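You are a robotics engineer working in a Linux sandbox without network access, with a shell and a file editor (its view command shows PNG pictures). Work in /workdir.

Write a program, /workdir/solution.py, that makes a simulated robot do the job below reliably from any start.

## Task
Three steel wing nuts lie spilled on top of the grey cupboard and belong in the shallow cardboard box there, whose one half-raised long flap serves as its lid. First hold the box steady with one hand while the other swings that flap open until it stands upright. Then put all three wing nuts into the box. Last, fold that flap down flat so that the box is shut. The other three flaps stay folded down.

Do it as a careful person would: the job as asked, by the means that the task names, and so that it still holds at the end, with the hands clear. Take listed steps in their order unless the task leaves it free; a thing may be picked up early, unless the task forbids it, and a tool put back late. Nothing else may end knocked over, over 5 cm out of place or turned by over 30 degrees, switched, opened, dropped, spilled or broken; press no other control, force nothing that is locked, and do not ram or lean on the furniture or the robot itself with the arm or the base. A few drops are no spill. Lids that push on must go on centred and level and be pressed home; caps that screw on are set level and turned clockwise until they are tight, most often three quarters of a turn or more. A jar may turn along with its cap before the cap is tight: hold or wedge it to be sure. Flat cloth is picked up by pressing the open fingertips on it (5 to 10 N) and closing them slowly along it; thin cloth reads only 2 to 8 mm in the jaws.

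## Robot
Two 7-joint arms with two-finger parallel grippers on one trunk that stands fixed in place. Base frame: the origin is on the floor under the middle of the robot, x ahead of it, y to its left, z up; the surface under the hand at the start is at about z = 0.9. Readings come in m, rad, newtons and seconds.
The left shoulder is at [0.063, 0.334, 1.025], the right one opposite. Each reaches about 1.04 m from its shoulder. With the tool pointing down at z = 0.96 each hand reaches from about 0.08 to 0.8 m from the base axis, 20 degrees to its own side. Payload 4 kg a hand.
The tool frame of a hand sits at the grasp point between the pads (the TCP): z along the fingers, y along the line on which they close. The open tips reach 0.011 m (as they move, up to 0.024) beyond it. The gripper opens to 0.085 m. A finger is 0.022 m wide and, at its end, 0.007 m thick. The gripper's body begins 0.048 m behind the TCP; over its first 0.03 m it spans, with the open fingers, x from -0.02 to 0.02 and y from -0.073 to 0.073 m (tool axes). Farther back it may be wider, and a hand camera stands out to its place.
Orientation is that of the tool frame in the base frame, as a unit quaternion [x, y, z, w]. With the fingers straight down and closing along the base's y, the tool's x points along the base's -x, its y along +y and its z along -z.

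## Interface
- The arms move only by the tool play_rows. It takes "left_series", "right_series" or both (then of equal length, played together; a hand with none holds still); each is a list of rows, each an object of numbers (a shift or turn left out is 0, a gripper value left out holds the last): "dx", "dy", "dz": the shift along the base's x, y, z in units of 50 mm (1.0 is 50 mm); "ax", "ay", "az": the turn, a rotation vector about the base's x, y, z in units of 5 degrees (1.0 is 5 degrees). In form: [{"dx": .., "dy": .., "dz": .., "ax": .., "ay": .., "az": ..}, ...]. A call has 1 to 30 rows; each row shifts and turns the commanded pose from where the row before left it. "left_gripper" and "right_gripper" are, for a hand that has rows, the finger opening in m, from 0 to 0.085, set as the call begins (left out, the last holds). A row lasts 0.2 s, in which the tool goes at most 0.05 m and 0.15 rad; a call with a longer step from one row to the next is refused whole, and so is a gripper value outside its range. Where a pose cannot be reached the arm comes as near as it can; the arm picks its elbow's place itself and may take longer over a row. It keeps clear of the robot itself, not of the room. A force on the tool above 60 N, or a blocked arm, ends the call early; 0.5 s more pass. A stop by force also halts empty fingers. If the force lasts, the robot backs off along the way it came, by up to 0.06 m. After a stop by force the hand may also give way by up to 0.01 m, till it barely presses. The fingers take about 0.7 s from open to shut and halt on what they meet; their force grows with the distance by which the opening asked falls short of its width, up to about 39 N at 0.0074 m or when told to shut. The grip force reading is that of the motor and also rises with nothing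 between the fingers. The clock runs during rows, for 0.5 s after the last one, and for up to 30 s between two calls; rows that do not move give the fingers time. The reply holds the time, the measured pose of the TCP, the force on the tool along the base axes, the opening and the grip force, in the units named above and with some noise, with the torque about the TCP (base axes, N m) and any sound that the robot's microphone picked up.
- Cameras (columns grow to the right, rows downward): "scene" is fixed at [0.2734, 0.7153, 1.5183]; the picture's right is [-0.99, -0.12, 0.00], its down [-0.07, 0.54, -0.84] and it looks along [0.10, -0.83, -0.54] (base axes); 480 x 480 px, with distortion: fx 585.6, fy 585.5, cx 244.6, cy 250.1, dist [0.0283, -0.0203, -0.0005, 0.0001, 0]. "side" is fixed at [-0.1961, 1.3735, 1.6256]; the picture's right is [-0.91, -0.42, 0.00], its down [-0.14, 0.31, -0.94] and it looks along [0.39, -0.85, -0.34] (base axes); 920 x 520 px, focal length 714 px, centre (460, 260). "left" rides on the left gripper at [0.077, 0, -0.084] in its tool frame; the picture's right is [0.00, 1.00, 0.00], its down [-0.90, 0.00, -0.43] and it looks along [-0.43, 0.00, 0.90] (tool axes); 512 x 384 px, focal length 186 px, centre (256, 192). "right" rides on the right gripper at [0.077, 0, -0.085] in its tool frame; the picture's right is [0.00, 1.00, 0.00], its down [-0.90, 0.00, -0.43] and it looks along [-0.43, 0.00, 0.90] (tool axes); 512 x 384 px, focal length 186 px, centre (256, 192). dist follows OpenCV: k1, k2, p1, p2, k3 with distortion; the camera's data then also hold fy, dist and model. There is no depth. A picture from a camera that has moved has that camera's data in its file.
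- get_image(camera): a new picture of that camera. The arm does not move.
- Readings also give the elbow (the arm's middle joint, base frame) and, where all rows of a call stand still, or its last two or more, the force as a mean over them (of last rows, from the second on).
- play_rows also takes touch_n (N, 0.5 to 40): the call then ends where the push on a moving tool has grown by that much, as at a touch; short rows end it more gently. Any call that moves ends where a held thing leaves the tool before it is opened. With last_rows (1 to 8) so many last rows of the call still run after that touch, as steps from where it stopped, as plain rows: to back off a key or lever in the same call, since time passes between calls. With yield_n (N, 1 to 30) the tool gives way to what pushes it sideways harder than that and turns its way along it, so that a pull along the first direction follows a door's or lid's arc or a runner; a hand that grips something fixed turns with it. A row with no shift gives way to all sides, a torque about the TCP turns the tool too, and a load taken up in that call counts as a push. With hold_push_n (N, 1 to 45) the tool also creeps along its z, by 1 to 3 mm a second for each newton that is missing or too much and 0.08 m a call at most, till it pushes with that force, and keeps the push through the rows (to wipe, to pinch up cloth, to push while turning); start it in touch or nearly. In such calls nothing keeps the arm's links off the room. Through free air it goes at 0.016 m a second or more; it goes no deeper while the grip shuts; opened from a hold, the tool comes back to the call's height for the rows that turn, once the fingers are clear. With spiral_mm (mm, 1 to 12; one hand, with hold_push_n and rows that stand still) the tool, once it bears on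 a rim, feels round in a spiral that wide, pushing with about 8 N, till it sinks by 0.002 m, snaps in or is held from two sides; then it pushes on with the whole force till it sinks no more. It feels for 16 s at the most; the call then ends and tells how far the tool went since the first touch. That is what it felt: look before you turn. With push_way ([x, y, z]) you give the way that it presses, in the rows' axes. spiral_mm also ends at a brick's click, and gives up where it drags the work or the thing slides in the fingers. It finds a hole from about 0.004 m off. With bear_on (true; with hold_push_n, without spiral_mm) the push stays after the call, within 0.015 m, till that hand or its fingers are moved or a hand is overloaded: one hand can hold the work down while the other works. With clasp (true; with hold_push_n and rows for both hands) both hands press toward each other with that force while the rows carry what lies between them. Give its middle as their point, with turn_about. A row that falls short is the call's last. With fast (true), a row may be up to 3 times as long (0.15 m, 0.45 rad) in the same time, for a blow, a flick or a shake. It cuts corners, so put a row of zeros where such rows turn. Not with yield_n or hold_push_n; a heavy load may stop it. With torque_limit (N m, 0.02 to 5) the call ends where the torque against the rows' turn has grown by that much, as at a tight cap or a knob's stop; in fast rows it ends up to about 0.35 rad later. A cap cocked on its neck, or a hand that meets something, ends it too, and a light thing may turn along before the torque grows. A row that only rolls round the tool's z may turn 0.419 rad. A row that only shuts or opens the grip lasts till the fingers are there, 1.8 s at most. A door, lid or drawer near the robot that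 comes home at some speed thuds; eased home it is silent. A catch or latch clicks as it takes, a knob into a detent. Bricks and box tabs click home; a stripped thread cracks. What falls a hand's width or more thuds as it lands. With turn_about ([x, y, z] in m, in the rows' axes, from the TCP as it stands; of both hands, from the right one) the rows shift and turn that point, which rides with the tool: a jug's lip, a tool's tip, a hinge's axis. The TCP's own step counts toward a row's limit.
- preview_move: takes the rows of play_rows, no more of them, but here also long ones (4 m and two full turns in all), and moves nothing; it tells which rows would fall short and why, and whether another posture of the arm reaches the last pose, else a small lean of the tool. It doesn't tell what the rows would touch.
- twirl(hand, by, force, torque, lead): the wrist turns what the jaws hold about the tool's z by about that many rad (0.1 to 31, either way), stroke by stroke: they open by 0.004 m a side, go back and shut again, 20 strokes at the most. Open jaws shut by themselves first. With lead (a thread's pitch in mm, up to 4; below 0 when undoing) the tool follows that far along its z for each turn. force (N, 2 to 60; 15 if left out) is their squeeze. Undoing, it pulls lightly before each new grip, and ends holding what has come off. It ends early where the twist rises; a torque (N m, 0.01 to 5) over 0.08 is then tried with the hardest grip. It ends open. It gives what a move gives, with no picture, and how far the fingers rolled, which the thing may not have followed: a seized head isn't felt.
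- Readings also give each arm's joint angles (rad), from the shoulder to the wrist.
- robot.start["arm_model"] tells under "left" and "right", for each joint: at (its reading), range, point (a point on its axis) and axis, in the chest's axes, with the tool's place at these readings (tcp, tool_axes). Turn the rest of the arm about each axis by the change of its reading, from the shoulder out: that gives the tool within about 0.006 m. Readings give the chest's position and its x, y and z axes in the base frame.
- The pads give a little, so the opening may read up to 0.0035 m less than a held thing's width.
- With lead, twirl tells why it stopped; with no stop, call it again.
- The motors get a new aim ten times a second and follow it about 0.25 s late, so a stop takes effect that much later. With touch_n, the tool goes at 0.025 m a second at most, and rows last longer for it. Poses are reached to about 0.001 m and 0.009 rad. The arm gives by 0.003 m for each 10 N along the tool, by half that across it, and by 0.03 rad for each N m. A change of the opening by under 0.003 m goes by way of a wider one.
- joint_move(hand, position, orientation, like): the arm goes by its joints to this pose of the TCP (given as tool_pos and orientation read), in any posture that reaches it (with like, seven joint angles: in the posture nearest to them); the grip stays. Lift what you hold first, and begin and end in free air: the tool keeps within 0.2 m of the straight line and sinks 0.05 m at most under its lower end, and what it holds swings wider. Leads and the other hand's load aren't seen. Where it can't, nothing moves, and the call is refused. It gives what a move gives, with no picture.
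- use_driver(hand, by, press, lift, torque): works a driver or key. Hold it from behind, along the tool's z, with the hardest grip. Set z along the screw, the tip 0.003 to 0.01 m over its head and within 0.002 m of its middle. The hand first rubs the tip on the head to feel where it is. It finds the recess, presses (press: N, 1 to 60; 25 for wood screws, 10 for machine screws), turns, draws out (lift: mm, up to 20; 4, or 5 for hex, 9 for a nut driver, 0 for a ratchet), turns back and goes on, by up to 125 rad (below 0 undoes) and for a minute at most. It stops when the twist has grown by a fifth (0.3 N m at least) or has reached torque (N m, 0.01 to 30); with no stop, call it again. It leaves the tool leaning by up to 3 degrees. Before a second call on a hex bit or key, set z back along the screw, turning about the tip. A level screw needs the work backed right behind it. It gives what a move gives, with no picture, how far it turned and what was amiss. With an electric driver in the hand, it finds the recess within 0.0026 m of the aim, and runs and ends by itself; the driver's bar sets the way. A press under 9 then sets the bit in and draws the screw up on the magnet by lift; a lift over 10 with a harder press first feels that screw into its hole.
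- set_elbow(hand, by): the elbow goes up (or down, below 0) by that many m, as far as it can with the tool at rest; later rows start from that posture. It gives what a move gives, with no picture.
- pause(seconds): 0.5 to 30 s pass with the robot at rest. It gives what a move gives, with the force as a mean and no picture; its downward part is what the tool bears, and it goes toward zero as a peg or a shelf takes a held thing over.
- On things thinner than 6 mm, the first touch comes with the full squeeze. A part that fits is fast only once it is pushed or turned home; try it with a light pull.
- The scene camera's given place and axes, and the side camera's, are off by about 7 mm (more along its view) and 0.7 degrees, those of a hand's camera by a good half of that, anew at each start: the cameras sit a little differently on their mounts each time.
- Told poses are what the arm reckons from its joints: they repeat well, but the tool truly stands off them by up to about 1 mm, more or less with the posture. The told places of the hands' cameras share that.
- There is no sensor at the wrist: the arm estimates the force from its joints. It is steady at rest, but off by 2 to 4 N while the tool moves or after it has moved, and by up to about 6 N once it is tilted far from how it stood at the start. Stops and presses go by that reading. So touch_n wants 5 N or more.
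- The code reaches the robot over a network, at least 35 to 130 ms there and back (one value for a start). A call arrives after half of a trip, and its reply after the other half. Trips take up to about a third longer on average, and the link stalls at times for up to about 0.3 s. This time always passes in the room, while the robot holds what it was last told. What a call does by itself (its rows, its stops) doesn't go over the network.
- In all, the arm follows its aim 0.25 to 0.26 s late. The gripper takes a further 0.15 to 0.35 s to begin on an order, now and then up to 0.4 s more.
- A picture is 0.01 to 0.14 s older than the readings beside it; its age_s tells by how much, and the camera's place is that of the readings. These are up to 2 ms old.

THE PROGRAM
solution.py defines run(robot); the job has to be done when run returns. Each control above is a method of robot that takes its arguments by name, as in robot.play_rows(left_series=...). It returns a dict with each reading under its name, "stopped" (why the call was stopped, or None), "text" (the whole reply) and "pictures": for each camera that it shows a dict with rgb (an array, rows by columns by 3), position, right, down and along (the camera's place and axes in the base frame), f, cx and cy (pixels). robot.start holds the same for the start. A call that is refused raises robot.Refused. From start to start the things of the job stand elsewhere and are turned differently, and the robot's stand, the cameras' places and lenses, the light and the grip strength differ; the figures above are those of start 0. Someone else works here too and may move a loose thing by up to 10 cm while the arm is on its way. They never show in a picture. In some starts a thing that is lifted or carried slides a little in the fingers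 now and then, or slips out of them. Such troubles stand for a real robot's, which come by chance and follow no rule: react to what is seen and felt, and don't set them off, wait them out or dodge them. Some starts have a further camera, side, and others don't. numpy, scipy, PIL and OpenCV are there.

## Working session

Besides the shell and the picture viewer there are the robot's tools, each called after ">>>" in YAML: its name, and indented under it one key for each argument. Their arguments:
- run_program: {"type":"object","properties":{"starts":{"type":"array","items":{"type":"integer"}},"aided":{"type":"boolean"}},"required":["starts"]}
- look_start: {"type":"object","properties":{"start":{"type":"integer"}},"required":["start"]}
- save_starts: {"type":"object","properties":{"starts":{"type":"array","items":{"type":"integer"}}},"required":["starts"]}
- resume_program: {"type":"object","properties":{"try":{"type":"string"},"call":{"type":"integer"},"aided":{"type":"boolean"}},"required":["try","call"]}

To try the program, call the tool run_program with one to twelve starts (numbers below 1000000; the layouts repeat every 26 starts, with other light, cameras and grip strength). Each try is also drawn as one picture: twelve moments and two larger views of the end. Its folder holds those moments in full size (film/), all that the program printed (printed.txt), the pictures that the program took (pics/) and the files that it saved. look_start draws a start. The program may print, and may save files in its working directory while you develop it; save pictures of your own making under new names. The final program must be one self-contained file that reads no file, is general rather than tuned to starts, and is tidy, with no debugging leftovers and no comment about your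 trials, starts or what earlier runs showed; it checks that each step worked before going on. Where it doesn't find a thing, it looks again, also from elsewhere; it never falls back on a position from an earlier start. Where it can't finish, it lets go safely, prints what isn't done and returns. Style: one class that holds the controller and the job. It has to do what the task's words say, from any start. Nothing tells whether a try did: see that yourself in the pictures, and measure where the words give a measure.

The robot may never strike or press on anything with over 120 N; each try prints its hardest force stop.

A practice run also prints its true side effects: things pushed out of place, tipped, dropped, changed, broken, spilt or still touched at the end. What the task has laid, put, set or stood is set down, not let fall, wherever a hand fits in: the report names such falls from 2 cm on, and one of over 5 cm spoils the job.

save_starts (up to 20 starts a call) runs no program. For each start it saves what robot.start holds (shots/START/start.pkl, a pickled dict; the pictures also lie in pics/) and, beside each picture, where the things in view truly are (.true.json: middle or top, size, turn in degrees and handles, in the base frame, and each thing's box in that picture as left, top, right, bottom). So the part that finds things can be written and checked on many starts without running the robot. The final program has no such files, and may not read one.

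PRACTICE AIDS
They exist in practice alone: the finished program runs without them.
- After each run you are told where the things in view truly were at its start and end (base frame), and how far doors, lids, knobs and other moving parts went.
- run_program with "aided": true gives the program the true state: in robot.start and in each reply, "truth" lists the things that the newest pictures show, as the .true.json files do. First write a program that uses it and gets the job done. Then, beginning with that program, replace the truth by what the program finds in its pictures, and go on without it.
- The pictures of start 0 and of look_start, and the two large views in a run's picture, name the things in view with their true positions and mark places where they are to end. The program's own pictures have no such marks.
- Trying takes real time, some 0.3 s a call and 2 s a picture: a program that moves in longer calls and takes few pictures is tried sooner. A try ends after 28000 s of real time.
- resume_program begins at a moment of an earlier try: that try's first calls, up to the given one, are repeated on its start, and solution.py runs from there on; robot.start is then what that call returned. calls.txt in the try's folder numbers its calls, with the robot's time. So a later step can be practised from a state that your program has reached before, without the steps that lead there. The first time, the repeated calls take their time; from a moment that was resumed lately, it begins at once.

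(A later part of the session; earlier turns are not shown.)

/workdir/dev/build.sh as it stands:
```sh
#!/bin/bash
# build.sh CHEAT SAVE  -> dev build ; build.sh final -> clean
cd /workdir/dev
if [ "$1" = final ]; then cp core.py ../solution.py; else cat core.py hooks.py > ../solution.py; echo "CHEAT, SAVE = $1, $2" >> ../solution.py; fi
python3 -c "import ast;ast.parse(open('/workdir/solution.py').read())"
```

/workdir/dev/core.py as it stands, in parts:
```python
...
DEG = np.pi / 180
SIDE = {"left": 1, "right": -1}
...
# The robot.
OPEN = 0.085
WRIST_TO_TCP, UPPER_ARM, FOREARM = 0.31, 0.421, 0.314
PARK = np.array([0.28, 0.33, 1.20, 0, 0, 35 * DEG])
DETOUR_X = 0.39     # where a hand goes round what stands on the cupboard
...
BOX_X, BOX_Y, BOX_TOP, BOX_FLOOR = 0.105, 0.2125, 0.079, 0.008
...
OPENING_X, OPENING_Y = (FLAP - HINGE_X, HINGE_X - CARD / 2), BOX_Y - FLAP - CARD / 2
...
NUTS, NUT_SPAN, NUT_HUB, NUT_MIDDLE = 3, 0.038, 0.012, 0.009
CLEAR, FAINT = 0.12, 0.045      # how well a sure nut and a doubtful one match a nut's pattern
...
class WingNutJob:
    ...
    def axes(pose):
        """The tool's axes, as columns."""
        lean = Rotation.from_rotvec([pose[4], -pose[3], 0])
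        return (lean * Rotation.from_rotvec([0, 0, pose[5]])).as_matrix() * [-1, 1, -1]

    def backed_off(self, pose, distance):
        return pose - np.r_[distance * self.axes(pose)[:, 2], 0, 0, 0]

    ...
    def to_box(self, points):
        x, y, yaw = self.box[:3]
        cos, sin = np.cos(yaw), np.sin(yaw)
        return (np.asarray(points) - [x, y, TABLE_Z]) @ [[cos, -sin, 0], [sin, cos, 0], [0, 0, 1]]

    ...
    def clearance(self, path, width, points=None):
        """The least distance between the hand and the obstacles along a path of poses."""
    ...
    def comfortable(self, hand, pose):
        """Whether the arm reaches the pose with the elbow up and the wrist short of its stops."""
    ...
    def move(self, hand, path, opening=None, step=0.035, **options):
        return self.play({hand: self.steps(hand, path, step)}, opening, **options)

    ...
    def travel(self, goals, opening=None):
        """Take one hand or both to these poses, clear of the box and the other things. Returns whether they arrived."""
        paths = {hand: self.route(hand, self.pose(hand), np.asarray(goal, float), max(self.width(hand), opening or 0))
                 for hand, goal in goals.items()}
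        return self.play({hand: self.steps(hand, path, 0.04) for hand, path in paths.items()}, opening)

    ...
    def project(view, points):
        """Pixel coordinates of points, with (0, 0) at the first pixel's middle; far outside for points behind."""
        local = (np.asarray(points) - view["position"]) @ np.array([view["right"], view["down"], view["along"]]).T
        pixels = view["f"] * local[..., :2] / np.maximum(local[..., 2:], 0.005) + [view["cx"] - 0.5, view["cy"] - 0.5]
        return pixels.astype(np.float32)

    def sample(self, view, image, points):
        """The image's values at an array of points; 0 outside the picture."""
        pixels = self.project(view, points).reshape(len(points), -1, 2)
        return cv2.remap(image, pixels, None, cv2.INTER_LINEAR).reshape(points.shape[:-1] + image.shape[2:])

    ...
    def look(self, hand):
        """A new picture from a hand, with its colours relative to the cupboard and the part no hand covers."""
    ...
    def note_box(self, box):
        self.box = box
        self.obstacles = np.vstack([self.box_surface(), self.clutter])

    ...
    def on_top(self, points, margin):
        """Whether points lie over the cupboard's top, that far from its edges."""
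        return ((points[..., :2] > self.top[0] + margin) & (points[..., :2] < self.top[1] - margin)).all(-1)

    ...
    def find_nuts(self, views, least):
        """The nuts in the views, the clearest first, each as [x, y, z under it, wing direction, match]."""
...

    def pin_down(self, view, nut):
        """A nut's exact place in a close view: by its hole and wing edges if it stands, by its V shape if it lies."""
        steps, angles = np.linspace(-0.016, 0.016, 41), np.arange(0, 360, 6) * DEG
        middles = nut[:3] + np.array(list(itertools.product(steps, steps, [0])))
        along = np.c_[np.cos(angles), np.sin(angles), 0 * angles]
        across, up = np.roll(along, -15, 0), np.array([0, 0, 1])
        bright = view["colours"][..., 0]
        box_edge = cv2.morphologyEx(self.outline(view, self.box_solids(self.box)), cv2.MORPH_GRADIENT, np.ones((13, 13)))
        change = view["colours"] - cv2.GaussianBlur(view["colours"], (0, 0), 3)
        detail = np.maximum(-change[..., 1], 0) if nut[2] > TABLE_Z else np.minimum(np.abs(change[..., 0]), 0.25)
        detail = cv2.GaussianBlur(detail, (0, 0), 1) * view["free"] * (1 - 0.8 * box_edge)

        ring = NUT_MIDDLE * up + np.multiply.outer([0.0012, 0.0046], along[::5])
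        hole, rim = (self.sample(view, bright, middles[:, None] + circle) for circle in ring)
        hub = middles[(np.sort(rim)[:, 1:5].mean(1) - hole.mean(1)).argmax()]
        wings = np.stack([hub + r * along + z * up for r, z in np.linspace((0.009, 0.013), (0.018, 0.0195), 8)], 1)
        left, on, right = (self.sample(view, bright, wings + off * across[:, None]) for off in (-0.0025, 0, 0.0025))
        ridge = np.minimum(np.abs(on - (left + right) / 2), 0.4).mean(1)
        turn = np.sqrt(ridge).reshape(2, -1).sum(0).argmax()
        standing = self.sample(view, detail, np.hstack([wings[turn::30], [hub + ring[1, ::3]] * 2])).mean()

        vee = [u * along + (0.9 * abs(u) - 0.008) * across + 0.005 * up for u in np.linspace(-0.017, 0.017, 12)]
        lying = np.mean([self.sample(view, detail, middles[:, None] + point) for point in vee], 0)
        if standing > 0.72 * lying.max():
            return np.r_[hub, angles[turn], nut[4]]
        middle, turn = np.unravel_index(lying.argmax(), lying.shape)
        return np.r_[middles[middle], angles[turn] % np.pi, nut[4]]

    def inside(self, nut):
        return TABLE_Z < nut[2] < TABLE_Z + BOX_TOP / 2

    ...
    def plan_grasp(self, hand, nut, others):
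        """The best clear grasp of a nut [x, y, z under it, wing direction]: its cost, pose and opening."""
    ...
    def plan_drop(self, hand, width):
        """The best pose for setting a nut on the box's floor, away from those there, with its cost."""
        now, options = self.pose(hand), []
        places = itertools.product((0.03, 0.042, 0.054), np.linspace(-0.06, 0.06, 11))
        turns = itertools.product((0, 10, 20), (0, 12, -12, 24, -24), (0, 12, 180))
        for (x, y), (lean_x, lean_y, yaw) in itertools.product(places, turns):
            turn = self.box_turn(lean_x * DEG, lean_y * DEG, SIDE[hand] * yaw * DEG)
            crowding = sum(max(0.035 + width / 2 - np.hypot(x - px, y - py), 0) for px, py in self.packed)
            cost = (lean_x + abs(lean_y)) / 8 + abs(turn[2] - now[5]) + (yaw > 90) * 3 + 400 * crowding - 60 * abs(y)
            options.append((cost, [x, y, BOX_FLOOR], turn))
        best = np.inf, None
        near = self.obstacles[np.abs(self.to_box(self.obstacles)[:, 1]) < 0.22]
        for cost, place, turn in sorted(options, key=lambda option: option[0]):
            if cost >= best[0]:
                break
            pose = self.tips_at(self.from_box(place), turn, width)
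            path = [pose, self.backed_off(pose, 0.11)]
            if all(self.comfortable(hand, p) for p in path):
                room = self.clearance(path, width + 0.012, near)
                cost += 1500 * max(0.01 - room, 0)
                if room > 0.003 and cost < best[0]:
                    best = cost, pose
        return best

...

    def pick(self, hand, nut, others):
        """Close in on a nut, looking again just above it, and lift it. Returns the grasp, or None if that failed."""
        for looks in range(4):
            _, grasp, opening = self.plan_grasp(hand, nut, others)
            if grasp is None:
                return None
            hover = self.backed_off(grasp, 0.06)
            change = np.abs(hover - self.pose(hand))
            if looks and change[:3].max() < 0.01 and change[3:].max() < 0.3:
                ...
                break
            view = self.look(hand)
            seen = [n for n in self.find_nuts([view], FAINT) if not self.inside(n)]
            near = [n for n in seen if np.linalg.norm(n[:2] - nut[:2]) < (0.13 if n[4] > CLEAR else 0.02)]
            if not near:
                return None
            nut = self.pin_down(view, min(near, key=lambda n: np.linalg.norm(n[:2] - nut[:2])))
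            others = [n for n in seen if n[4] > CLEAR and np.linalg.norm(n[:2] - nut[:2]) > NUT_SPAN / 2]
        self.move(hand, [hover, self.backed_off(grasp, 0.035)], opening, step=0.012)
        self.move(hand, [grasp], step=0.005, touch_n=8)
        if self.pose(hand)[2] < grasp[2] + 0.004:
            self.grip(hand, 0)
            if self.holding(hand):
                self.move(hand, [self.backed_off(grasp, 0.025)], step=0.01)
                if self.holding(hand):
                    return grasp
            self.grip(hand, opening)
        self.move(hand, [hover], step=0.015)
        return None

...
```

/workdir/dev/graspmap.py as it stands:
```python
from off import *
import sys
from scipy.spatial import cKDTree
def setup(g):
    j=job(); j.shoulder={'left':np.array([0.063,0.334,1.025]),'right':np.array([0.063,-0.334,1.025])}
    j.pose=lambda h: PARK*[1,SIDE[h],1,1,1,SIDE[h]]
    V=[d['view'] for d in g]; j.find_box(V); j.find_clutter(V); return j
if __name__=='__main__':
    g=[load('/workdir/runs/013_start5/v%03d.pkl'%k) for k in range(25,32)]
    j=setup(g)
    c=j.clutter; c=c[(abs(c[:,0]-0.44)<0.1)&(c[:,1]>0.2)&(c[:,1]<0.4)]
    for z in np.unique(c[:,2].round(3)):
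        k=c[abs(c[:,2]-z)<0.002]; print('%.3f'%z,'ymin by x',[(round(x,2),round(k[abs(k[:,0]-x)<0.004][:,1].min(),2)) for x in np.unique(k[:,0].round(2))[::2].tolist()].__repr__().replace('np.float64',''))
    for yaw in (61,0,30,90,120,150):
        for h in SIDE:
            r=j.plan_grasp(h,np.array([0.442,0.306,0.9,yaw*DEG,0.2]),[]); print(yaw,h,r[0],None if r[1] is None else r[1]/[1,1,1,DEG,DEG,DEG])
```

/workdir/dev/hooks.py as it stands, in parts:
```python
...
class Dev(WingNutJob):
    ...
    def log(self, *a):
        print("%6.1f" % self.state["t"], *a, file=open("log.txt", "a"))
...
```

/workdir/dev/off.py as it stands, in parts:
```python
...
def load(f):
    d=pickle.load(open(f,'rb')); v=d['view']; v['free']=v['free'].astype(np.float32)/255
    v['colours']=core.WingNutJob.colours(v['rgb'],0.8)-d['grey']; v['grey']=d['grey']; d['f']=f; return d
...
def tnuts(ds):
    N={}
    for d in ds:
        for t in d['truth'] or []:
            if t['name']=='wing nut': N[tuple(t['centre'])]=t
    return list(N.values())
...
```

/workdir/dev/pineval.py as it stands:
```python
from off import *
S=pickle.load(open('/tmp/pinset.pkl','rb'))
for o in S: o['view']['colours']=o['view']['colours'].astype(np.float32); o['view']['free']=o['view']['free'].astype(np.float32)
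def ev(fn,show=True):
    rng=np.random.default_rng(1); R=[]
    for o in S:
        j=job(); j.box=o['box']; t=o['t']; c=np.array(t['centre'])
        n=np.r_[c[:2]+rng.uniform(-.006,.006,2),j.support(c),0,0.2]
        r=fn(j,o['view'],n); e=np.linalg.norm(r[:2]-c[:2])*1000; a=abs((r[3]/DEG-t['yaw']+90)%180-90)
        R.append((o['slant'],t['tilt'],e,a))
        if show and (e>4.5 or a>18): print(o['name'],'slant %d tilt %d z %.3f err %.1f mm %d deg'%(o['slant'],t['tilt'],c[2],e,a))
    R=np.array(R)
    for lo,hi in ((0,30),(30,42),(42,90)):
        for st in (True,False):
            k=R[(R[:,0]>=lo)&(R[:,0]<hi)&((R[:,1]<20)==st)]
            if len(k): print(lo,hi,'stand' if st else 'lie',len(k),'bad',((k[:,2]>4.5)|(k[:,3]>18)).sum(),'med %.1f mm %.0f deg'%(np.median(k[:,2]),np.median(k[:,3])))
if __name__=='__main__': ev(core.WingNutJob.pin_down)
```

```bash
cd /workdir/dev; cat > gm3.py <<'E'
from graspmap import *
import json
rng=np.random.default_rng(0); tot=np.zeros(5)
blocks=core.WingNutJob.hand_blocks
for run in ('014_start5','013_start3','014_start6','013_start14','014_start16','014_start17','014_start18','014_start19','013_start8','013_start12'):
    g=[load('/workdir/runs/%s/v%03d.pkl'%(run,k)) for k in range(1,8)]
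    j=setup(g); j.note_box(np.r_[j.box[:3],0]); T={t['name']:np.array(t['centre']) for d in g for t in d['truth'] if 'centre' in t}
    J,B=T['measuring jug'],T['glue remover spray']; N=tnuts(g); r=np.zeros(5); bad=[]
    while r[0]<120:
        n=np.array(N[rng.integers(3)]['centre']); a=rng.uniform(0,6.3); p=np.r_[n[:2]+rng.uniform(.05,.1)*np.array([np.cos(a),np.sin(a)]),0.9]; yaw=rng.uniform(0,np.pi)
        pts=p+np.outer([-0.019,0,0.019],[np.cos(yaw),np.sin(yaw),0]); q=np.abs(j.to_box(pts))
        if ((q[:,0]<BOX_X+.004)&(q[:,1]<BOX_Y+.004)).any() or not j.on_top(p,0.02): continue
        if (np.hypot(*(pts-J)[:,:2].T)<0.052).any() or (np.abs(pts-B)[:,:2]<[0.03,0.05]).all(1).any(): continue
        r[0]+=1
        for k,slack in enumerate((0,0.003,0.006)):
            j.hand_blocks=lambda w:(blocks(j,w)[0],np.maximum(blocks(j,w)[1]-slack,0.001))
            c=min(j.plan_grasp(h,np.r_[p,yaw,0.2],[])[0] for h in SIDE)
            if k==0 and c>25: r[4]+=1
            if np.isfinite(c): break
            r[k+1]+=1
            if k==0: bad.append(np.r_[j.to_box(p)[:2],yaw/DEG].round(3).tolist())
    print(run,r,bad[:6]); tot+=r
print(tot)
E
time python3 gm3.py
```

```text
014_start5 [120.   1.   0.   0.  10.] [[-0.111, -0.013, 95.619]]
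013_start3 [120.   1.   0.   0.  11.] [[-0.113, -0.169, 92.888]]
014_start6 [120.   0.   0.   0.   3.] []
013_start14 [120.   0.   0.   0.   3.] []
014_start16 [120.   1.   0.   0.  20.] [[-0.113, -0.105, 80.486]]
014_start17 [120.   2.   2.   2.   9.] [[0.022, 0.251, 90.129], [0.028, 0.23, 3.841]]
014_start18 [120.   0.   0.   0.   9.] []
014_start19 [120.   1.   0.   0.   5.] [[-0.11, 0.089, 96.325]]
013_start8 [120.   1.   0.   0.   8.] [[-0.114, 0.058, 90.993]]
013_start12 [120.   1.   0.   0.  13.] [[-0.111, 0.109, 81.533]]
[1200.    8.    2.    2.   91.]
real	2m17.388s
user	2m19.663s
sys	0m0.156s
```

```bash
cd /workdir/dev; python3 - <<'E'
s=open('core.py').read()
def rep(a,b):
    global s
    assert s.count(a)==1,a
    s=s.replace(a,b)
old=s[s.index("    def pick(self"):s.index("        self.move(hand, [hover, self.backed_off(grasp, 0.035)]")]
new='''    def viewpoint(self, hand, nut, grasp, opening):
        """A clear pose near the grasp from which the hand's camera looks steeply down on the nut."""
        hover = self.backed_off(grasp, 0.06)
        ray = hover[:3] + self.axes(hover) @ CAMERA - nut[:3]
        if np.hypot(*ray[:2]) > 0.55 * ray[2]:
            for height, ahead in itertools.product((0.12, 0.16), (0.04, 0)):
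                pose = np.r_[nut[:3] + [ahead * np.cos(grasp[5]), ahead * np.sin(grasp[5]), height], 0, 0, grasp[5]]
                if self.comfortable(hand, pose) and self.clearance([pose], opening) > 0.012:
                    return pose
        return hover

    def close_in(self, hand, nut, others):
        """Go to a nut and look again from close by. Returns the grasp and opening that fit what is seen, or None."""
        settled = False
        for looks in range(4):
            _, grasp, opening = self.plan_grasp(hand, nut, others)
            if grasp is None:
                return None
            last = settled or looks == 3
            goal = self.backed_off(grasp, 0.06) if last else self.viewpoint(hand, nut, grasp, opening)
            if not self.travel({hand: goal}, opening):
                self.mishaps[hand] += 1
                return None
            if last:
                return grasp, opening
            view, expected = self.look(hand), nut[:2]
            seen = [n for n in self.find_nuts([view], FAINT) if not self.inside(n)]
            near = [n for n in seen if np.linalg.norm(n[:2] - expected) < (0.13 if n[4] > CLEAR else 0.02)]
            if not near:
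                return None
            nut = self.pin_down(view, min(near, key=lambda n: np.linalg.norm(n[:2] - expected)))
            others = [n for n in seen if n[4] > CLEAR and np.linalg.norm(n[:2] - nut[:2]) > NUT_SPAN / 2]
            settled = np.linalg.norm(nut[:2] - expected) < 0.012

    def pick(self, hand, nut, others):
        """Grip a nut and lift it. Returns the grasp, or None if that failed."""
        plan = self.close_in(hand, nut, others)
        if plan is None:
            return None
        grasp, opening = plan
'''
s=s.replace(old,new)
rep("        self.move(hand, [hover, self.backed_off(grasp, 0.035)], opening, step=0.012)\n","        self.move(hand, [self.backed_off(grasp, 0.035)], step=0.012)\n")
rep("        self.move(hand, [hover], step=0.015)\n","        self.move(hand, [self.backed_off(grasp, 0.06)], step=0.015)\n")
rep("OPEN = 0.085\n","OPEN = 0.085\nCAMERA = [0.077, 0, -0.085]     # in the tool frame\n")
rep("places = itertools.product((0.03, 0.042, 0.054),","places = itertools.product((0.033, 0.045, 0.057),")
rep('''            cost = (lean_x + abs(lean_y)) / 8 + abs(turn[2] - now[5]) + (yaw > 90) * 3 + 400 * crowding - 60 * abs(y)
''','''            cost = (lean_x + abs(lean_y)) / 8 + abs(turn[2] - now[5]) + (yaw > 90) * 3
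            cost += 400 * crowding + 150 * abs(x - np.mean(OPENING_X)) - 60 * abs(y)
''')
open('core.py','w').write(s)
E
cat > pin2.py <<'E'
from pineval import *
import inspect,textwrap
src=textwrap.dedent(inspect.getsource(core.WingNutJob.pin_down))
old="ridge = np.minimum(np.abs(on - (left + right) / 2), 0.4).mean(1)"
for nm,new in (("true ridge","ridge = np.clip(np.maximum(on - np.maximum(left, right), np.minimum(left, right) - on), 0, 0.4).mean(1)"),
 ("hub masked","px = self.project(view, wings); hp = self.project(view, hub + ring[1]); ok = np.linalg.norm(px - hp.mean(0), axis=-1) > 1.5 * np.linalg.norm(hp - hp.mean(0), axis=-1).max()\n    ridge = (np.minimum(np.abs(on - (left + right) / 2), 0.4) * ok * (1 - self.sample(view, box_edge, wings))).mean(1)"),
 ("edge masked","ridge = (np.minimum(np.abs(on - (left + right) / 2), 0.4) * (1 - 0.8 * self.sample(view, box_edge, wings))).mean(1)"),
 ("edge less","ridge = np.clip(np.abs(on - (left + right) / 2) - 0.3 * np.abs(left - right), 0, 0.4).mean(1)")):
    ns=dict(vars(core)); exec(src.replace(old,new),ns); print('---',nm); ev(ns['pin_down'])
E
python3 pin2.py
```

```text
--- true ridge
009_start48/036 slant 24 tilt 114 z 0.905 err 3.8 mm 28 deg
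011_start22/032 slant 36 tilt 114 z 0.905 err 8.2 mm 1 deg
011_start4/018 slant 38 tilt 0 z 0.910 err 0.4 mm 75 deg
011_start4/050 slant 50 tilt 114 z 0.905 err 7.6 mm 51 deg
012_start4/034 slant 38 tilt 114 z 0.905 err 8.9 mm 15 deg
012_start7/050 slant 25 tilt 114 z 0.905 err 9.4 mm 30 deg
013_start8/057 slant 36 tilt 90 z 0.906 err 8.7 mm 5 deg
014_start17/018 slant 48 tilt 0 z 0.910 err 12.6 mm 78 deg
014_start18/037 slant 49 tilt 0 z 0.910 err 0.4 mm 76 deg
014_start18/038 slant 48 tilt 0 z 0.910 err 7.3 mm 34 deg
0 30 stand 96 bad 0 med 1.2 mm 1 deg
0 30 lie 29 bad 2 med 2.0 mm 1 deg
30 42 stand 33 bad 1 med 1.1 mm 1 deg
30 42 lie 8 bad 3 med 2.8 mm 3 deg
42 90 stand 7 bad 3 med 1.3 mm 2 deg
42 90 lie 2 bad 1 med 5.3 mm 28 deg
--- hub masked
009_start48/036 slant 24 tilt 114 z 0.905 err 3.8 mm 34 deg
010_start11/024 slant 49 tilt 0 z 0.910 err 5.1 mm 24 deg
011_start22/032 slant 36 tilt 114 z 0.905 err 8.2 mm 13 deg
011_start4/050 slant 50 tilt 114 z 0.905 err 7.6 mm 51 deg
012_start4/034 slant 38 tilt 114 z 0.905 err 8.9 mm 15 deg
012_start7/050 slant 25 tilt 114 z 0.905 err 9.4 mm 30 deg
013_start8/057 slant 36 tilt 90 z 0.906 err 5.7 mm 19 deg
014_start17/018 slant 48 tilt 0 z 0.910 err 16.7 mm 54 deg
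014_start18/038 slant 48 tilt 0 z 0.910 err 7.3 mm 34 deg
0 30 stand 96 bad 0 med 1.2 mm 1 deg
0 30 lie 29 bad 2 med 2.0 mm 1 deg
30 42 stand 33 bad 0 med 1.1 mm 2 deg
30 42 lie 8 bad 3 med 2.8 mm 7 deg
42 90 stand 7 bad 3 med 1.7 mm 10 deg
42 90 lie 2 bad 1 med 5.3 mm 28 deg
--- edge masked
010_start15/039 slant 36 tilt 0 z 0.910 err 5.9 mm 44 deg
011_start22/032 slant 36 tilt 114 z 0.905 err 8.2 mm 1 deg
011_start4/050 slant 50 tilt 114 z 0.905 err 10.5 mm 75 deg
012_start4/034 slant 38 tilt 114 z 0.905 err 8.9 mm 15 deg
012_start7/050 slant 25 tilt 114 z 0.905 err 9.4 mm 30 deg
013_start8/057 slant 36 tilt 90 z 0.906 err 8.7 mm 11 deg
014_start17/018 slant 48 tilt 0 z 0.910 err 12.6 mm 90 deg
014_start17/022 slant 49 tilt 0 z 0.910 err 1.0 mm 76 deg
014_start18/037 slant 49 tilt 0 z 0.910 err 0.4 mm 76 deg
014_start18/038 slant 48 tilt 0 z 0.910 err 7.3 mm 34 deg
0 30 stand 96 bad 0 med 1.2 mm 1 deg
0 30 lie 29 bad 1 med 2.0 mm 1 deg
30 42 stand 33 bad 1 med 1.1 mm 1 deg
30 42 lie 8 bad 3 med 2.8 mm 3 deg
42 90 stand 7 bad 4 med 1.3 mm 34 deg
42 90 lie 2 bad 1 med 6.7 mm 40 deg
--- edge less
009_start48/036 slant 24 tilt 114 z 0.905 err 3.8 mm 34 deg
011_start22/032 slant 36 tilt 114 z 0.905 err 8.2 mm 1 deg
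011_start4/050 slant 50 tilt 114 z 0.905 err 7.6 mm 51 deg
012_start4/034 slant 38 tilt 114 z 0.905 err 8.9 mm 15 deg
012_start7/050 slant 25 tilt 114 z 0.905 err 9.4 mm 30 deg
013_start8/057 slant 36 tilt 90 z 0.906 err 8.7 mm 5 deg
014_start17/018 slant 48 tilt 0 z 0.910 err 12.6 mm 78 deg
014_start17/022 slant 49 tilt 0 z 0.910 err 1.0 mm 76 deg
014_start18/037 slant 49 tilt 0 z 0.910 err 0.4 mm 76 deg
014_start18/038 slant 48 tilt 0 z 0.910 err 7.3 mm 34 deg
0 30 stand 96 bad 0 med 1.2 mm 1 deg
0 30 lie 29 bad 2 med 2.0 mm 1 deg
30 42 stand 33 bad 0 med 1.1 mm 1 deg
30 42 lie 8 bad 3 med 2.8 mm 3 deg
42 90 stand 7 bad 4 med 1.3 mm 34 deg
42 90 lie 2 bad 1 med 5.3 mm 28 deg
```

```bash
cd /workdir/dev; ./build.sh 0 1; cat > summ.py <<'E'
import glob,re,sys,pickle,numpy as np
for run in sorted(glob.glob('/workdir/runs/'+sys.argv[1]+'*')):
    L=open(run+'/log.txt').read().split('\n')
    P=[l.split()[2][0] for l in L if 'PICKED' in l]; Q=[l.split()[2][0] for l in L if 'PLACED' in l]
    lid=[('%.0f/%s'%(float(m[1].split()[-1]),m[2])) for l in L for m in [re.search(r' box 2 \[(.*?)\].*\[([-\d.]+)\]\)',l)] if m]
    print(run.split('/')[-1],'picks',''.join(P),'placed',''.join(Q),'surveys',sum(' box 7 ' in l for l in L),'lid',*lid)
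    for l in L:
        if ('SHORT' in l and ' 0.045 None' not in l) or 'left the tool' in l or ('TIGHT ROUTE' in l and not re.search(r'right \[ *[\d.]+ +-?[\d.]+ +1.0[45]\d* +0.5',l)) or 'stopped' in l and 'TOUCH' not in l or 'heard' in l and 'TOUCH' not in l: print('    ',re.sub(r' J \[.*?\]','',l)[:230])
    last={}
    for f in sorted(glob.glob(run+'/v*.pkl')):
        d=pickle.load(open(f,'rb'))
        for t in d['truth'] or []:
            if 'centre' in t and t['name'] in('measuring jug','glue remover spray','funnel','gear oil bottle','sample carton'):
                c=np.array(t['centre'])
                if t['name'] in last and np.abs(c-last[t['name']]).max()>0.0025: print('     MOVED',f[-7:-4],d['by'],t['name'],last[t['name']],c); last[t['name']]=c
                last.setdefault(t['name'],c)
E
```

```text
(no output)
```

>>> run_program:
  starts: [17,20,21,23,24,25]
  aided: true

```text
start 17: the program ran to its end; ended at 272 s after 150 calls; force stops 0; side effects: none; picture: runs/015_start17/film.png
truly, at the start (base frame, m): sample carton middle [0.56, -0.176, 0.937], turned 90.0 degrees; sample carton front flap middle [0.629, -0.176, 1.011], turned to 45.0 degrees (shut 90.0, open 0.0); wing nut middle [0.366, -0.095, 0.91], turned -20.0 degrees; sample carton top [0.56, -0.176, 0.908], turned 90.0 degrees; wing nut middle [0.416, -0.319, 0.91], turned -127.0 degrees; wing nut middle [0.531, 0.076, 0.91], turned 34.0 degrees; glue remover spray trigger middle [0.62, 0.145, 1.08], turned to -0.0 degrees (shut 0.0, open 20.0); sample carton right flap middle [0.56, -0.013, 0.972], turned to 89.4 degrees (shut 90.0, open 0.0); measuring jug middle [0.43, 0.275, 0.972], turned -90.0 degrees; sample carton back flap middle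 [0.504, -0.176, 0.982], turned to 84.0 degrees (shut 90.0, open 0.0); glue remover spray middle [0.62, 0.115, 1.012], turned -90.0 degrees; sample carton left flap middle [0.56, -0.339, 0.972], turned to 89.4 degrees (shut 90.0, open 0.0); lid middle [0.45, 0.454, 1.115], turned -90.0 degrees; gear oil bottle middle [0.45, 0.454, 1.011], turned -90.0 degrees
truly, at the end (base frame, m): sample carton middle [0.559, -0.176, 0.937], turned 90.0 degrees; sample carton front flap middle [0.615, -0.176, 0.977], turned to 90.6 degrees (shut 90.0, open 0.0); wing nut middle [0.605, -0.14, 0.918], turned 2.0 degrees; sample carton top [0.559, -0.176, 0.908], turned 90.0 degrees; wing nut middle [0.607, -0.176, 0.918], turned -1.0 degrees; wing nut middle [0.606, -0.212, 0.918], turned -179.0 degrees; lid middle [0.45, 0.454, 1.115], turned -90.0 degrees; measuring jug middle [0.43, 0.275, 0.972], turned -90.0 degrees; gear oil bottle middle [0.45, 0.454, 1.011], turned -90.0 degrees; sample carton back flap middle [0.504, -0.176, 0.977], turned to 90.4 degrees (shut 90.0, open 0.0); sample carton left flap middle [0.56, -0.339, 0.972], turned to 90.0 degrees (shut 90.0, open 0.0); glue remover spray trigger middle [0.62, 0.145, 1.08], turned to -0.0 degrees (shut 0.0, open 20.0); lid middle [0.67, 0.519, 1.11], turned -90.0 degrees; funnel middle [0.63, 0.374, 0.962], turned -90.0 degrees
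truly, parts that move: sample carton front flap turns from 90 (shut) to 0 (open) degrees: 45 at the start, -0.1 to 90.6 on the way, 90.6 at the end; glue remover spray trigger turns from 0 (shut) to 20 (open) degrees: -0 at the start, -0 to -0 on the way, -0 at the end; sample carton right flap turns from 90 (shut) to 0 (open) degrees: 89.4 at the start, 89.4 to 90.1 on the way, 90 at the end; sample carton back flap turns from 90 (shut) to 0 (open) degrees: 84 at the start, 84 to 90.6 on the way, 90.4 at the end; sample carton left flap turns from 90 (shut) to 0 (open) degrees: 89.4 at the start, 89.4 to 90.1 on the way, 90 at the end

start 20: the program ran to its end; ended at 256 s after 153 calls; force stops 0; side effects: none; picture: runs/015_start20/film.png
truly, at the start (base frame, m): sample carton middle [0.609, -0.1, 0.937], turned 90.0 degrees; sample carton front flap middle [0.678, -0.1, 1.011], turned to 45.0 degrees (shut 90.0, open 0.0); wing nut middle [0.379, -0.185, 0.91], turned 90.0 degrees; sample carton top [0.609, -0.1, 0.908], turned 90.0 degrees; wing nut middle [0.349, 0.108, 0.91], turned -23.0 degrees; wing nut middle [0.384, -0.119, 0.91], turned -67.0 degrees; sample carton right flap middle [0.609, 0.063, 0.972], turned to 89.4 degrees (shut 90.0, open 0.0); sample carton back flap middle [0.553, -0.1, 0.982], turned to 84.0 degrees (shut 90.0, open 0.0); glue remover spray trigger middle [0.669, 0.221, 1.08], turned to -0.0 degrees (shut 0.0, open 20.0); measuring jug middle [0.479, 0.351, 0.972], turned -90.0 degrees; glue remover spray middle [0.669, 0.191, 1.012], turned -90.0 degrees; sample carton left flap middle [0.609, -0.263, 0.972], turned to 89.4 degrees (shut 90.0, open 0.0)
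truly, at the end (base frame, m): sample carton middle [0.618, -0.101, 0.937], turned 89.0 degrees; sample carton front flap middle [0.673, -0.101, 0.977], turned to 90.6 degrees (shut 90.0, open 0.0); wing nut middle [0.655, -0.103, 0.918], turned -179.0 degrees; sample carton top [0.618, -0.101, 0.908], turned 89.0 degrees; wing nut middle [0.667, -0.067, 0.918], turned 0.0 degrees; wing nut middle [0.666, -0.139, 0.918], turned -1.0 degrees; measuring jug middle [0.479, 0.351, 0.972], turned -90.0 degrees; lid middle [0.499, 0.53, 1.115], turned -90.0 degrees; gear oil bottle middle [0.499, 0.53, 1.011], turned -90.0 degrees; sample carton left flap middle [0.616, -0.264, 0.972], turned to 90.0 degrees (shut 90.0, open 0.0); glue remover spray trigger middle [0.669, 0.221, 1.08], turned to -0.0 degrees (shut 0.0, open 20.0); sample carton back flap middle [0.562, -0.1, 0.977], turned to 90.4 degrees (shut 90.0, open 0.0)
truly, parts that move: sample carton front flap turns from 90 (shut) to 0 (open) degrees: 45 at the start, -1.7 to 90.6 on the way, 90.6 at the end; sample carton right flap turns from 90 (shut) to 0 (open) degrees: 89.4 at the start, 89.4 to 90.1 on the way, 90 at the end; sample carton back flap turns from 90 (shut) to 0 (open) degrees: 84 at the start, 84 to 90.6 on the way, 90.4 at the end; glue remover spray trigger turns from 0 (shut) to 20 (open) degrees: -0 at the start, -0 to -0 on the way, -0 at the end; sample carton left flap turns from 90 (shut) to 0 (open) degrees: 89.4 at the start, 89.4 to 90.1 on the way, 90 at the end

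start 21: the program ran to its end; ended at 205 s after 114 calls; force stops 0; side effects: none; picture: runs/015_start21/film.png
truly, at the start (base frame, m): sample carton middle [0.564, -0.049, 0.937], turned 92.0 degrees; sample carton front flap middle [0.633, -0.047, 1.011], turned to 45.0 degrees (shut 90.0, open 0.0); wing nut middle [0.402, -0.166, 0.91], turned -94.0 degrees; sample carton top [0.564, -0.049, 0.908], turned 92.0 degrees; wing nut middle [0.363, 0.168, 0.91], turned 160.0 degrees; wing nut middle [0.453, 0.257, 0.91], turned 151.0 degrees; sample carton back flap middle [0.508, -0.05, 0.982], turned to 84.0 degrees (shut 90.0, open 0.0); sample carton right flap middle [0.56, 0.114, 0.972], turned to 89.4 degrees (shut 90.0, open 0.0); glue remover spray trigger middle [0.603, 0.271, 1.08], turned to -0.0 degrees (shut 0.0, open 20.0); sample carton left flap middle [0.568, -0.212, 0.972], turned to 89.4 degrees (shut 90.0, open 0.0); glue remover spray middle [0.603, 0.241, 1.012], turned -90.0 degrees; measuring jug middle [0.413, 0.401, 0.972], turned -90.0 degrees; lid middle [0.433, 0.58, 1.115], turned -90.0 degrees
truly, at the end (base frame, m): sample carton middle [0.565, -0.049, 0.937], turned 91.0 degrees; sample carton front flap middle [0.62, -0.048, 0.977], turned to 90.6 degrees (shut 90.0, open 0.0); wing nut middle [0.614, -0.038, 0.918], turned -97.0 degrees; sample carton top [0.565, -0.049, 0.908], turned 91.0 degrees; wing nut middle [0.614, -0.085, 0.918], turned -177.0 degrees; wing nut middle [0.614, 0.014, 0.918], turned 13.0 degrees; measuring jug middle [0.413, 0.401, 0.972], turned -90.0 degrees; lid middle [0.433, 0.58, 1.115], turned -90.0 degrees; glue remover spray trigger middle [0.603, 0.271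, 1.08], turned to -0.0 degrees (shut 0.0, open 20.0); gear oil bottle middle [0.433, 0.58, 1.011], turned -90.0 degrees; sample carton left flap middle [0.569, -0.212, 0.972], turned to 90.4 degrees (shut 90.0, open 0.0); glue remover spray middle [0.603, 0.241, 1.012], turned -90.0 degrees; sample carton right flap middle [0.561, 0.114, 0.972], turned to 90.4 degrees (shut 90.0, open 0.0); sample carton back flap middle [0.509, -0.051, 0.977], turned to 90.3 degrees (shut 90.0, open 0.0)
truly, parts that move: sample carton front flap turns from 90 (shut) to 0 (open) degrees: 45 at the start, -1.6 to 90.6 on the way, 90.6 at the end; sample carton back flap turns from 90 (shut) to 0 (open) degrees: 84 at the start, 84 to 90.6 on the way, 90.3 at the end; sample carton right flap turns from 90 (shut) to 0 (open) degrees: 89.4 at the start, 89.4 to 90.8 on the way, 90.4 at the end; glue remover spray trigger turns from 0 (shut) to 20 (open) degrees: -0 at the start, -0 to -0 on the way, -0 at the end; sample carton left flap turns from 90 (shut) to 0 (open) degrees: 89.4 at the start, 89.4 to 90.8 on the way, 90.4 at the end

start 23: the program ran to its end; ended at 190 s after 112 calls; force stops 0; side effects: none; picture: runs/015_start23/film.png
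truly, at the start (base frame, m): sample carton middle [0.505, 0.0, 0.937], turned 90.0 degrees; sample carton front flap middle [0.574, 0.0, 1.011], turned to 45.0 degrees (shut 90.0, open 0.0); wing nut middle [0.354, 0.076, 0.91], turned -34.0 degrees; sample carton top [0.505, 0.0, 0.908], turned 90.0 degrees; wing nut middle [0.345, -0.042, 0.91], turned -82.0 degrees; wing nut middle [0.33, 0.22, 0.91], turned -168.0 degrees; sample carton back flap middle [0.449, 0.0, 0.982], turned to 84.0 degrees (shut 90.0, open 0.0); sample carton left flap middle [0.505, -0.163, 0.972], turned to 89.4 degrees (shut 90.0, open 0.0); glue remover spray trigger middle [0.565, 0.321, 1.08], turned to -0.0 degrees (shut 0.0, open 20.0); sample carton right flap middle [0.505, 0.163, 0.972], turned to 89.4 degrees (shut 90.0, open 0.0); glue remover spray middle [0.565, 0.29, 1.012], turned -90.0 degrees; measuring jug middle [0.375, 0.45, 0.972], turned -90.0 degrees
truly, at the end (base frame, m): sample carton middle [0.505, -0.002, 0.937], turned 90.0 degrees; sample carton front flap middle [0.56, -0.002, 0.977], turned to 90.6 degrees (shut 90.0, open 0.0); wing nut middle [0.55, -0.035, 0.918], turned -16.0 degrees; wing nut middle [0.538, -0.056, 0.918], turned -89.0 degrees; wing nut middle [0.551, 0.034, 0.918], turned -180.0 degrees; measuring jug middle [0.375, 0.45, 0.972], turned -90.0 degrees; glue remover spray trigger middle [0.565, 0.321, 1.08], turned to -0.0 degrees (shut 0.0, open 20.0); lid middle [0.395, 0.63, 1.115], turned -90.0 degrees; glue remover spray middle [0.565, 0.29, 1.012], turned -90.0 degrees; sample carton left flap middle [0.505, -0.165, 0.972], turned to 90.0 degrees (shut 90.0, open 0.0); sample carton right flap middle [0.505, 0.161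, 0.972], turned to 90.0 degrees (shut 90.0, open 0.0); gear oil bottle middle [0.395, 0.63, 1.011], turned -90.0 degrees; sample carton back flap middle [0.449, -0.002, 0.977], turned to 90.4 degrees (shut 90.0, open 0.0)
truly, parts that move: sample carton front flap turns from 90 (shut) to 0 (open) degrees: 45 at the start, -0.8 to 90.6 on the way, 90.6 at the end; sample carton back flap turns from 90 (shut) to 0 (open) degrees: 84 at the start, 84 to 90.6 on the way, 90.4 at the end; sample carton left flap turns from 90 (shut) to 0 (open) degrees: 89.4 at the start, 89.4 to 90.1 on the way, 90 at the end; glue remover spray trigger turns from 0 (shut) to 20 (open) degrees: -0 at the start, -0 to -0 on the way, -0 at the end; sample carton right flap turns from 90 (shut) to 0 (open) degrees: 89.4 at the start, 89.4 to 90.1 on the way, 90 at the end

start 24: the program ran to its end; ended at 221 s after 138 calls; force stops 0; side effects: none; picture: runs/015_start24/film.png
truly, at the start (base frame, m): sample carton middle [0.56, -0.084, 0.937], turned 90.0 degrees; sample carton front flap middle [0.629, -0.084, 1.011], turned to 45.0 degrees (shut 90.0, open 0.0); wing nut middle [0.402, -0.192, 0.91], turned -169.0 degrees; sample carton top [0.56, -0.084, 0.908], turned 90.0 degrees; wing nut middle [0.384, 0.061, 0.91], turned 157.0 degrees; wing nut middle [0.501, 0.218, 0.91], turned 177.0 degrees; sample carton back flap middle [0.504, -0.084, 0.982], turned to 84.0 degrees (shut 90.0, open 0.0); sample carton right flap middle [0.56, 0.079, 0.972], turned to 89.4 degrees (shut 90.0, open 0.0); glue remover spray trigger middle [0.62, 0.237, 1.08], turned to -0.0 degrees (shut 0.0, open 20.0); sample carton left flap middle [0.56, -0.247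, 0.972], turned to 89.4 degrees (shut 90.0, open 0.0); measuring jug middle [0.43, 0.367, 0.972], turned -90.0 degrees; glue remover spray middle [0.62, 0.207, 1.012], turned -90.0 degrees
truly, at the end (base frame, m): sample carton middle [0.56, -0.084, 0.937], turned 90.0 degrees; sample carton front flap middle [0.616, -0.084, 0.977], turned to 90.6 degrees (shut 90.0, open 0.0); wing nut middle [0.607, -0.122, 0.918], turned -180.0 degrees; sample carton top [0.56, -0.084, 0.908], turned 90.0 degrees; wing nut middle [0.608, -0.086, 0.918], turned -179.0 degrees; wing nut middle [0.607, -0.05, 0.918], turned 179.0 degrees; measuring jug middle [0.43, 0.367, 0.972], turned -90.0 degrees; gear oil bottle middle [0.45, 0.546, 1.011], turned -90.0 degrees; sample carton left flap middle [0.56, -0.247, 0.972], turned to 90.0 degrees (shut 90.0, open 0.0); glue remover spray trigger middle [0.62, 0.237, 1.08], turned to -0.0 degrees (shut 0.0, open 20.0); sample carton back flap middle [0.505, -0.084, 0.977], turned to 90.4 degrees (shut 90.0, open 0.0); glue remover spray middle [0.62, 0.207, 1.012], turned -90.0 degrees; sample carton right flap middle [0.56, 0.079, 0.972], turned to 90.0 degrees (shut 90.0, open 0.0)
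truly, parts that move: sample carton front flap turns from 90 (shut) to 0 (open) degrees: 45 at the start, -0.3 to 90.6 on the way, 90.6 at the end; sample carton back flap turns from 90 (shut) to 0 (open) degrees: 84 at the start, 84 to 90.6 on the way, 90.4 at the end; sample carton right flap turns from 90 (shut) to 0 (open) degrees: 89.4 at the start, 89.4 to 90.1 on the way, 90 at the end; glue remover spray trigger turns from 0 (shut) to 20 (open) degrees: -0 at the start, -0 to -0 on the way, -0 at the end; sample carton left flap turns from 90 (shut) to 0 (open) degrees: 89.4 at the start, 89.4 to 90.1 on the way, 90 at the end

start 25: the program ran to its end; ended at 231 s after 135 calls; force stops 0; side effects: none; picture: runs/015_start25/film.png
truly, at the start (base frame, m): sample carton middle [0.56, -0.13, 0.937], turned 90.0 degrees; sample carton front flap middle [0.629, -0.13, 1.011], turned to 45.0 degrees (shut 90.0, open 0.0); wing nut middle [0.304, -0.05, 0.91], turned -86.0 degrees; sample carton top [0.56, -0.13, 0.908], turned 90.0 degrees; wing nut middle [0.401, 0.122, 0.91], turned 171.0 degrees; wing nut middle [0.333, 0.234, 0.91], turned -164.0 degrees; glue remover spray trigger middle [0.62, 0.19, 1.08], turned to -0.0 degrees (shut 0.0, open 20.0); measuring jug middle [0.43, 0.319, 0.972], turned -90.0 degrees; sample carton right flap middle [0.56, 0.033, 0.972], turned to 89.4 degrees (shut 90.0, open 0.0); sample carton back flap middle [0.504, -0.13, 0.982], turned to 84.0 degrees (shut 90.0, open 0.0); glue remover spray middle [0.62, 0.159, 1.012], turned -90.0 degrees; sample carton left flap middle [0.56, -0.293, 0.972], turned to 89.4 degrees (shut 90.0, open 0.0); gear oil bottle middle [0.45, 0.5, 1.011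], turned -90.0 degrees
truly, at the end (base frame, m): sample carton middle [0.561, -0.13, 0.937], turned 90.0 degrees; sample carton front flap middle [0.616, -0.13, 0.977], turned to 90.6 degrees (shut 90.0, open 0.0); wing nut middle [0.61, -0.132, 0.918], turned 0.0 degrees; sample carton top [0.561, -0.13, 0.908], turned 90.0 degrees; wing nut middle [0.608, -0.168, 0.918], turned 178.0 degrees; wing nut middle [0.606, -0.095, 0.918], turned -180.0 degrees; measuring jug middle [0.43, 0.319, 0.972], turned -90.0 degrees; gear oil bottle middle [0.45, 0.5, 1.011], turned -90.0 degrees; sample carton left flap middle [0.561, -0.293, 0.972], turned to 90.0 degrees (shut 90.0, open 0.0); sample carton back flap middle [0.505, -0.13, 0.977], turned to 90.4 degrees (shut 90.0, open 0.0); glue remover spray trigger middle [0.62, 0.19, 1.08], turned to -0.0 degrees (shut 0.0, open 20.0); glue remover spray middle [0.62, 0.159, 1.012], turned -90.0 degrees; funnel middle [0.63, 0.42, 0.962], turned -90.0 degrees
truly, parts that move: sample carton front flap turns from 90 (shut) to 0 (open) degrees: 45 at the start, -1.3 to 90.6 on the way, 90.6 at the end; glue remover spray trigger turns from 0 (shut) to 20 (open) degrees: -0 at the start, -0 to -0 on the way, -0 at the end; sample carton right flap turns from 90 (shut) to 0 (open) degrees: 89.4 at the start, 89.4 to 90 on the way, 90 at the end; sample carton back flap turns from 90 (shut) to 0 (open) degrees: 84 at the start, 84 to 90.6 on the way, 90.4 at the end; sample carton left flap turns from 90 (shut) to 0 (open) degrees: 89.4 at the start, 89.4 to 90 on the way, 90 at the end
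```

```bash
cd /workdir/dev; python3 summ.py 015; python3 pickstat.py '015*'
```

```text
015_start17 picks TFTT placed TTT surveys 4 lid -1/-0.1 -1/-0.1 50/50.3 90/90.6
015_start20 picks TTT placed TTT surveys 4 lid -2/-1.7 -2/-1.7 51/50.0 89/90.6
       27.9   play left 6 0.031 None [ 0.503  0.009  0.985 40.97  -0.383 90.086] w 0.0314 F [-2.3, -0.2, 1.3] E1.41 stopped in row 5 (left hand): the held thing left the tool
       56.8   play left 6 0.031 None [ 0.506  0.007  0.985 40.818 -0.175 89.741] w 0.0314 F [-0.5, -0.7, 2.5] E1.41 stopped in row 5 (left hand): the held thing left the tool
     MOVED 017 survey sample carton [ 0.609 -0.1    0.937] [ 0.615 -0.102  0.937]
     MOVED 025 look_at_box sample carton [ 0.615 -0.102  0.937] [ 0.618 -0.102  0.937]
015_start21 picks TTT placed TTT surveys 2 lid -2/-1.6 -3/-1.6 49/49.3 89/90.6
015_start23 picks TTT placed TTT surveys 2 lid -0/-0.8 -0/-0.8 51/50.0 94/90.6
015_start24 picks TFTT placed TTT surveys 3 lid 45/45.0 1/-0.3 0/-0.3 50/49.4 93/90.6
       26.7   play right 8 0 None [ 0.426 -0.231  1.151 23.352 -0.149 -8.663] w 0.0 F [0.7, -0.8, -1.0] E1.44 stopped in row 5 (left hand): the held thing left the tool
       27.6   play right 4 None None [ 0.423 -0.221  1.157 23.378 -0.108 -9.022] w 0.0 F [-1.8, 3.9, 1.8] E1.44 stopped in row 2 (left hand): the held thing left the tool
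015_start25 picks TFTT placed TTT surveys 3 lid -0/-1.3 0/-1.3 50/49.3 93/90.6
[((0, False), 2), ((0, True), 10), ((15, True), 6), ((30, False), 1), ((90, True), 2)]
015_start17 114.1 right ask -30 tilt 24 [0.0, 0.0453] False
015_start21 71.2 right ask -90 tilt 0 [0.0373, 0.0373] True True 
015_start23 127.4 right ask -90 tilt 0 [0.0376, 0.0376] True True 
015_start24 105.2 right ask 0 tilt 0 [0.0, 0.034] False
015_start25 108.1 right ask 0 tilt 0 [0.0, 0.0339] False
```

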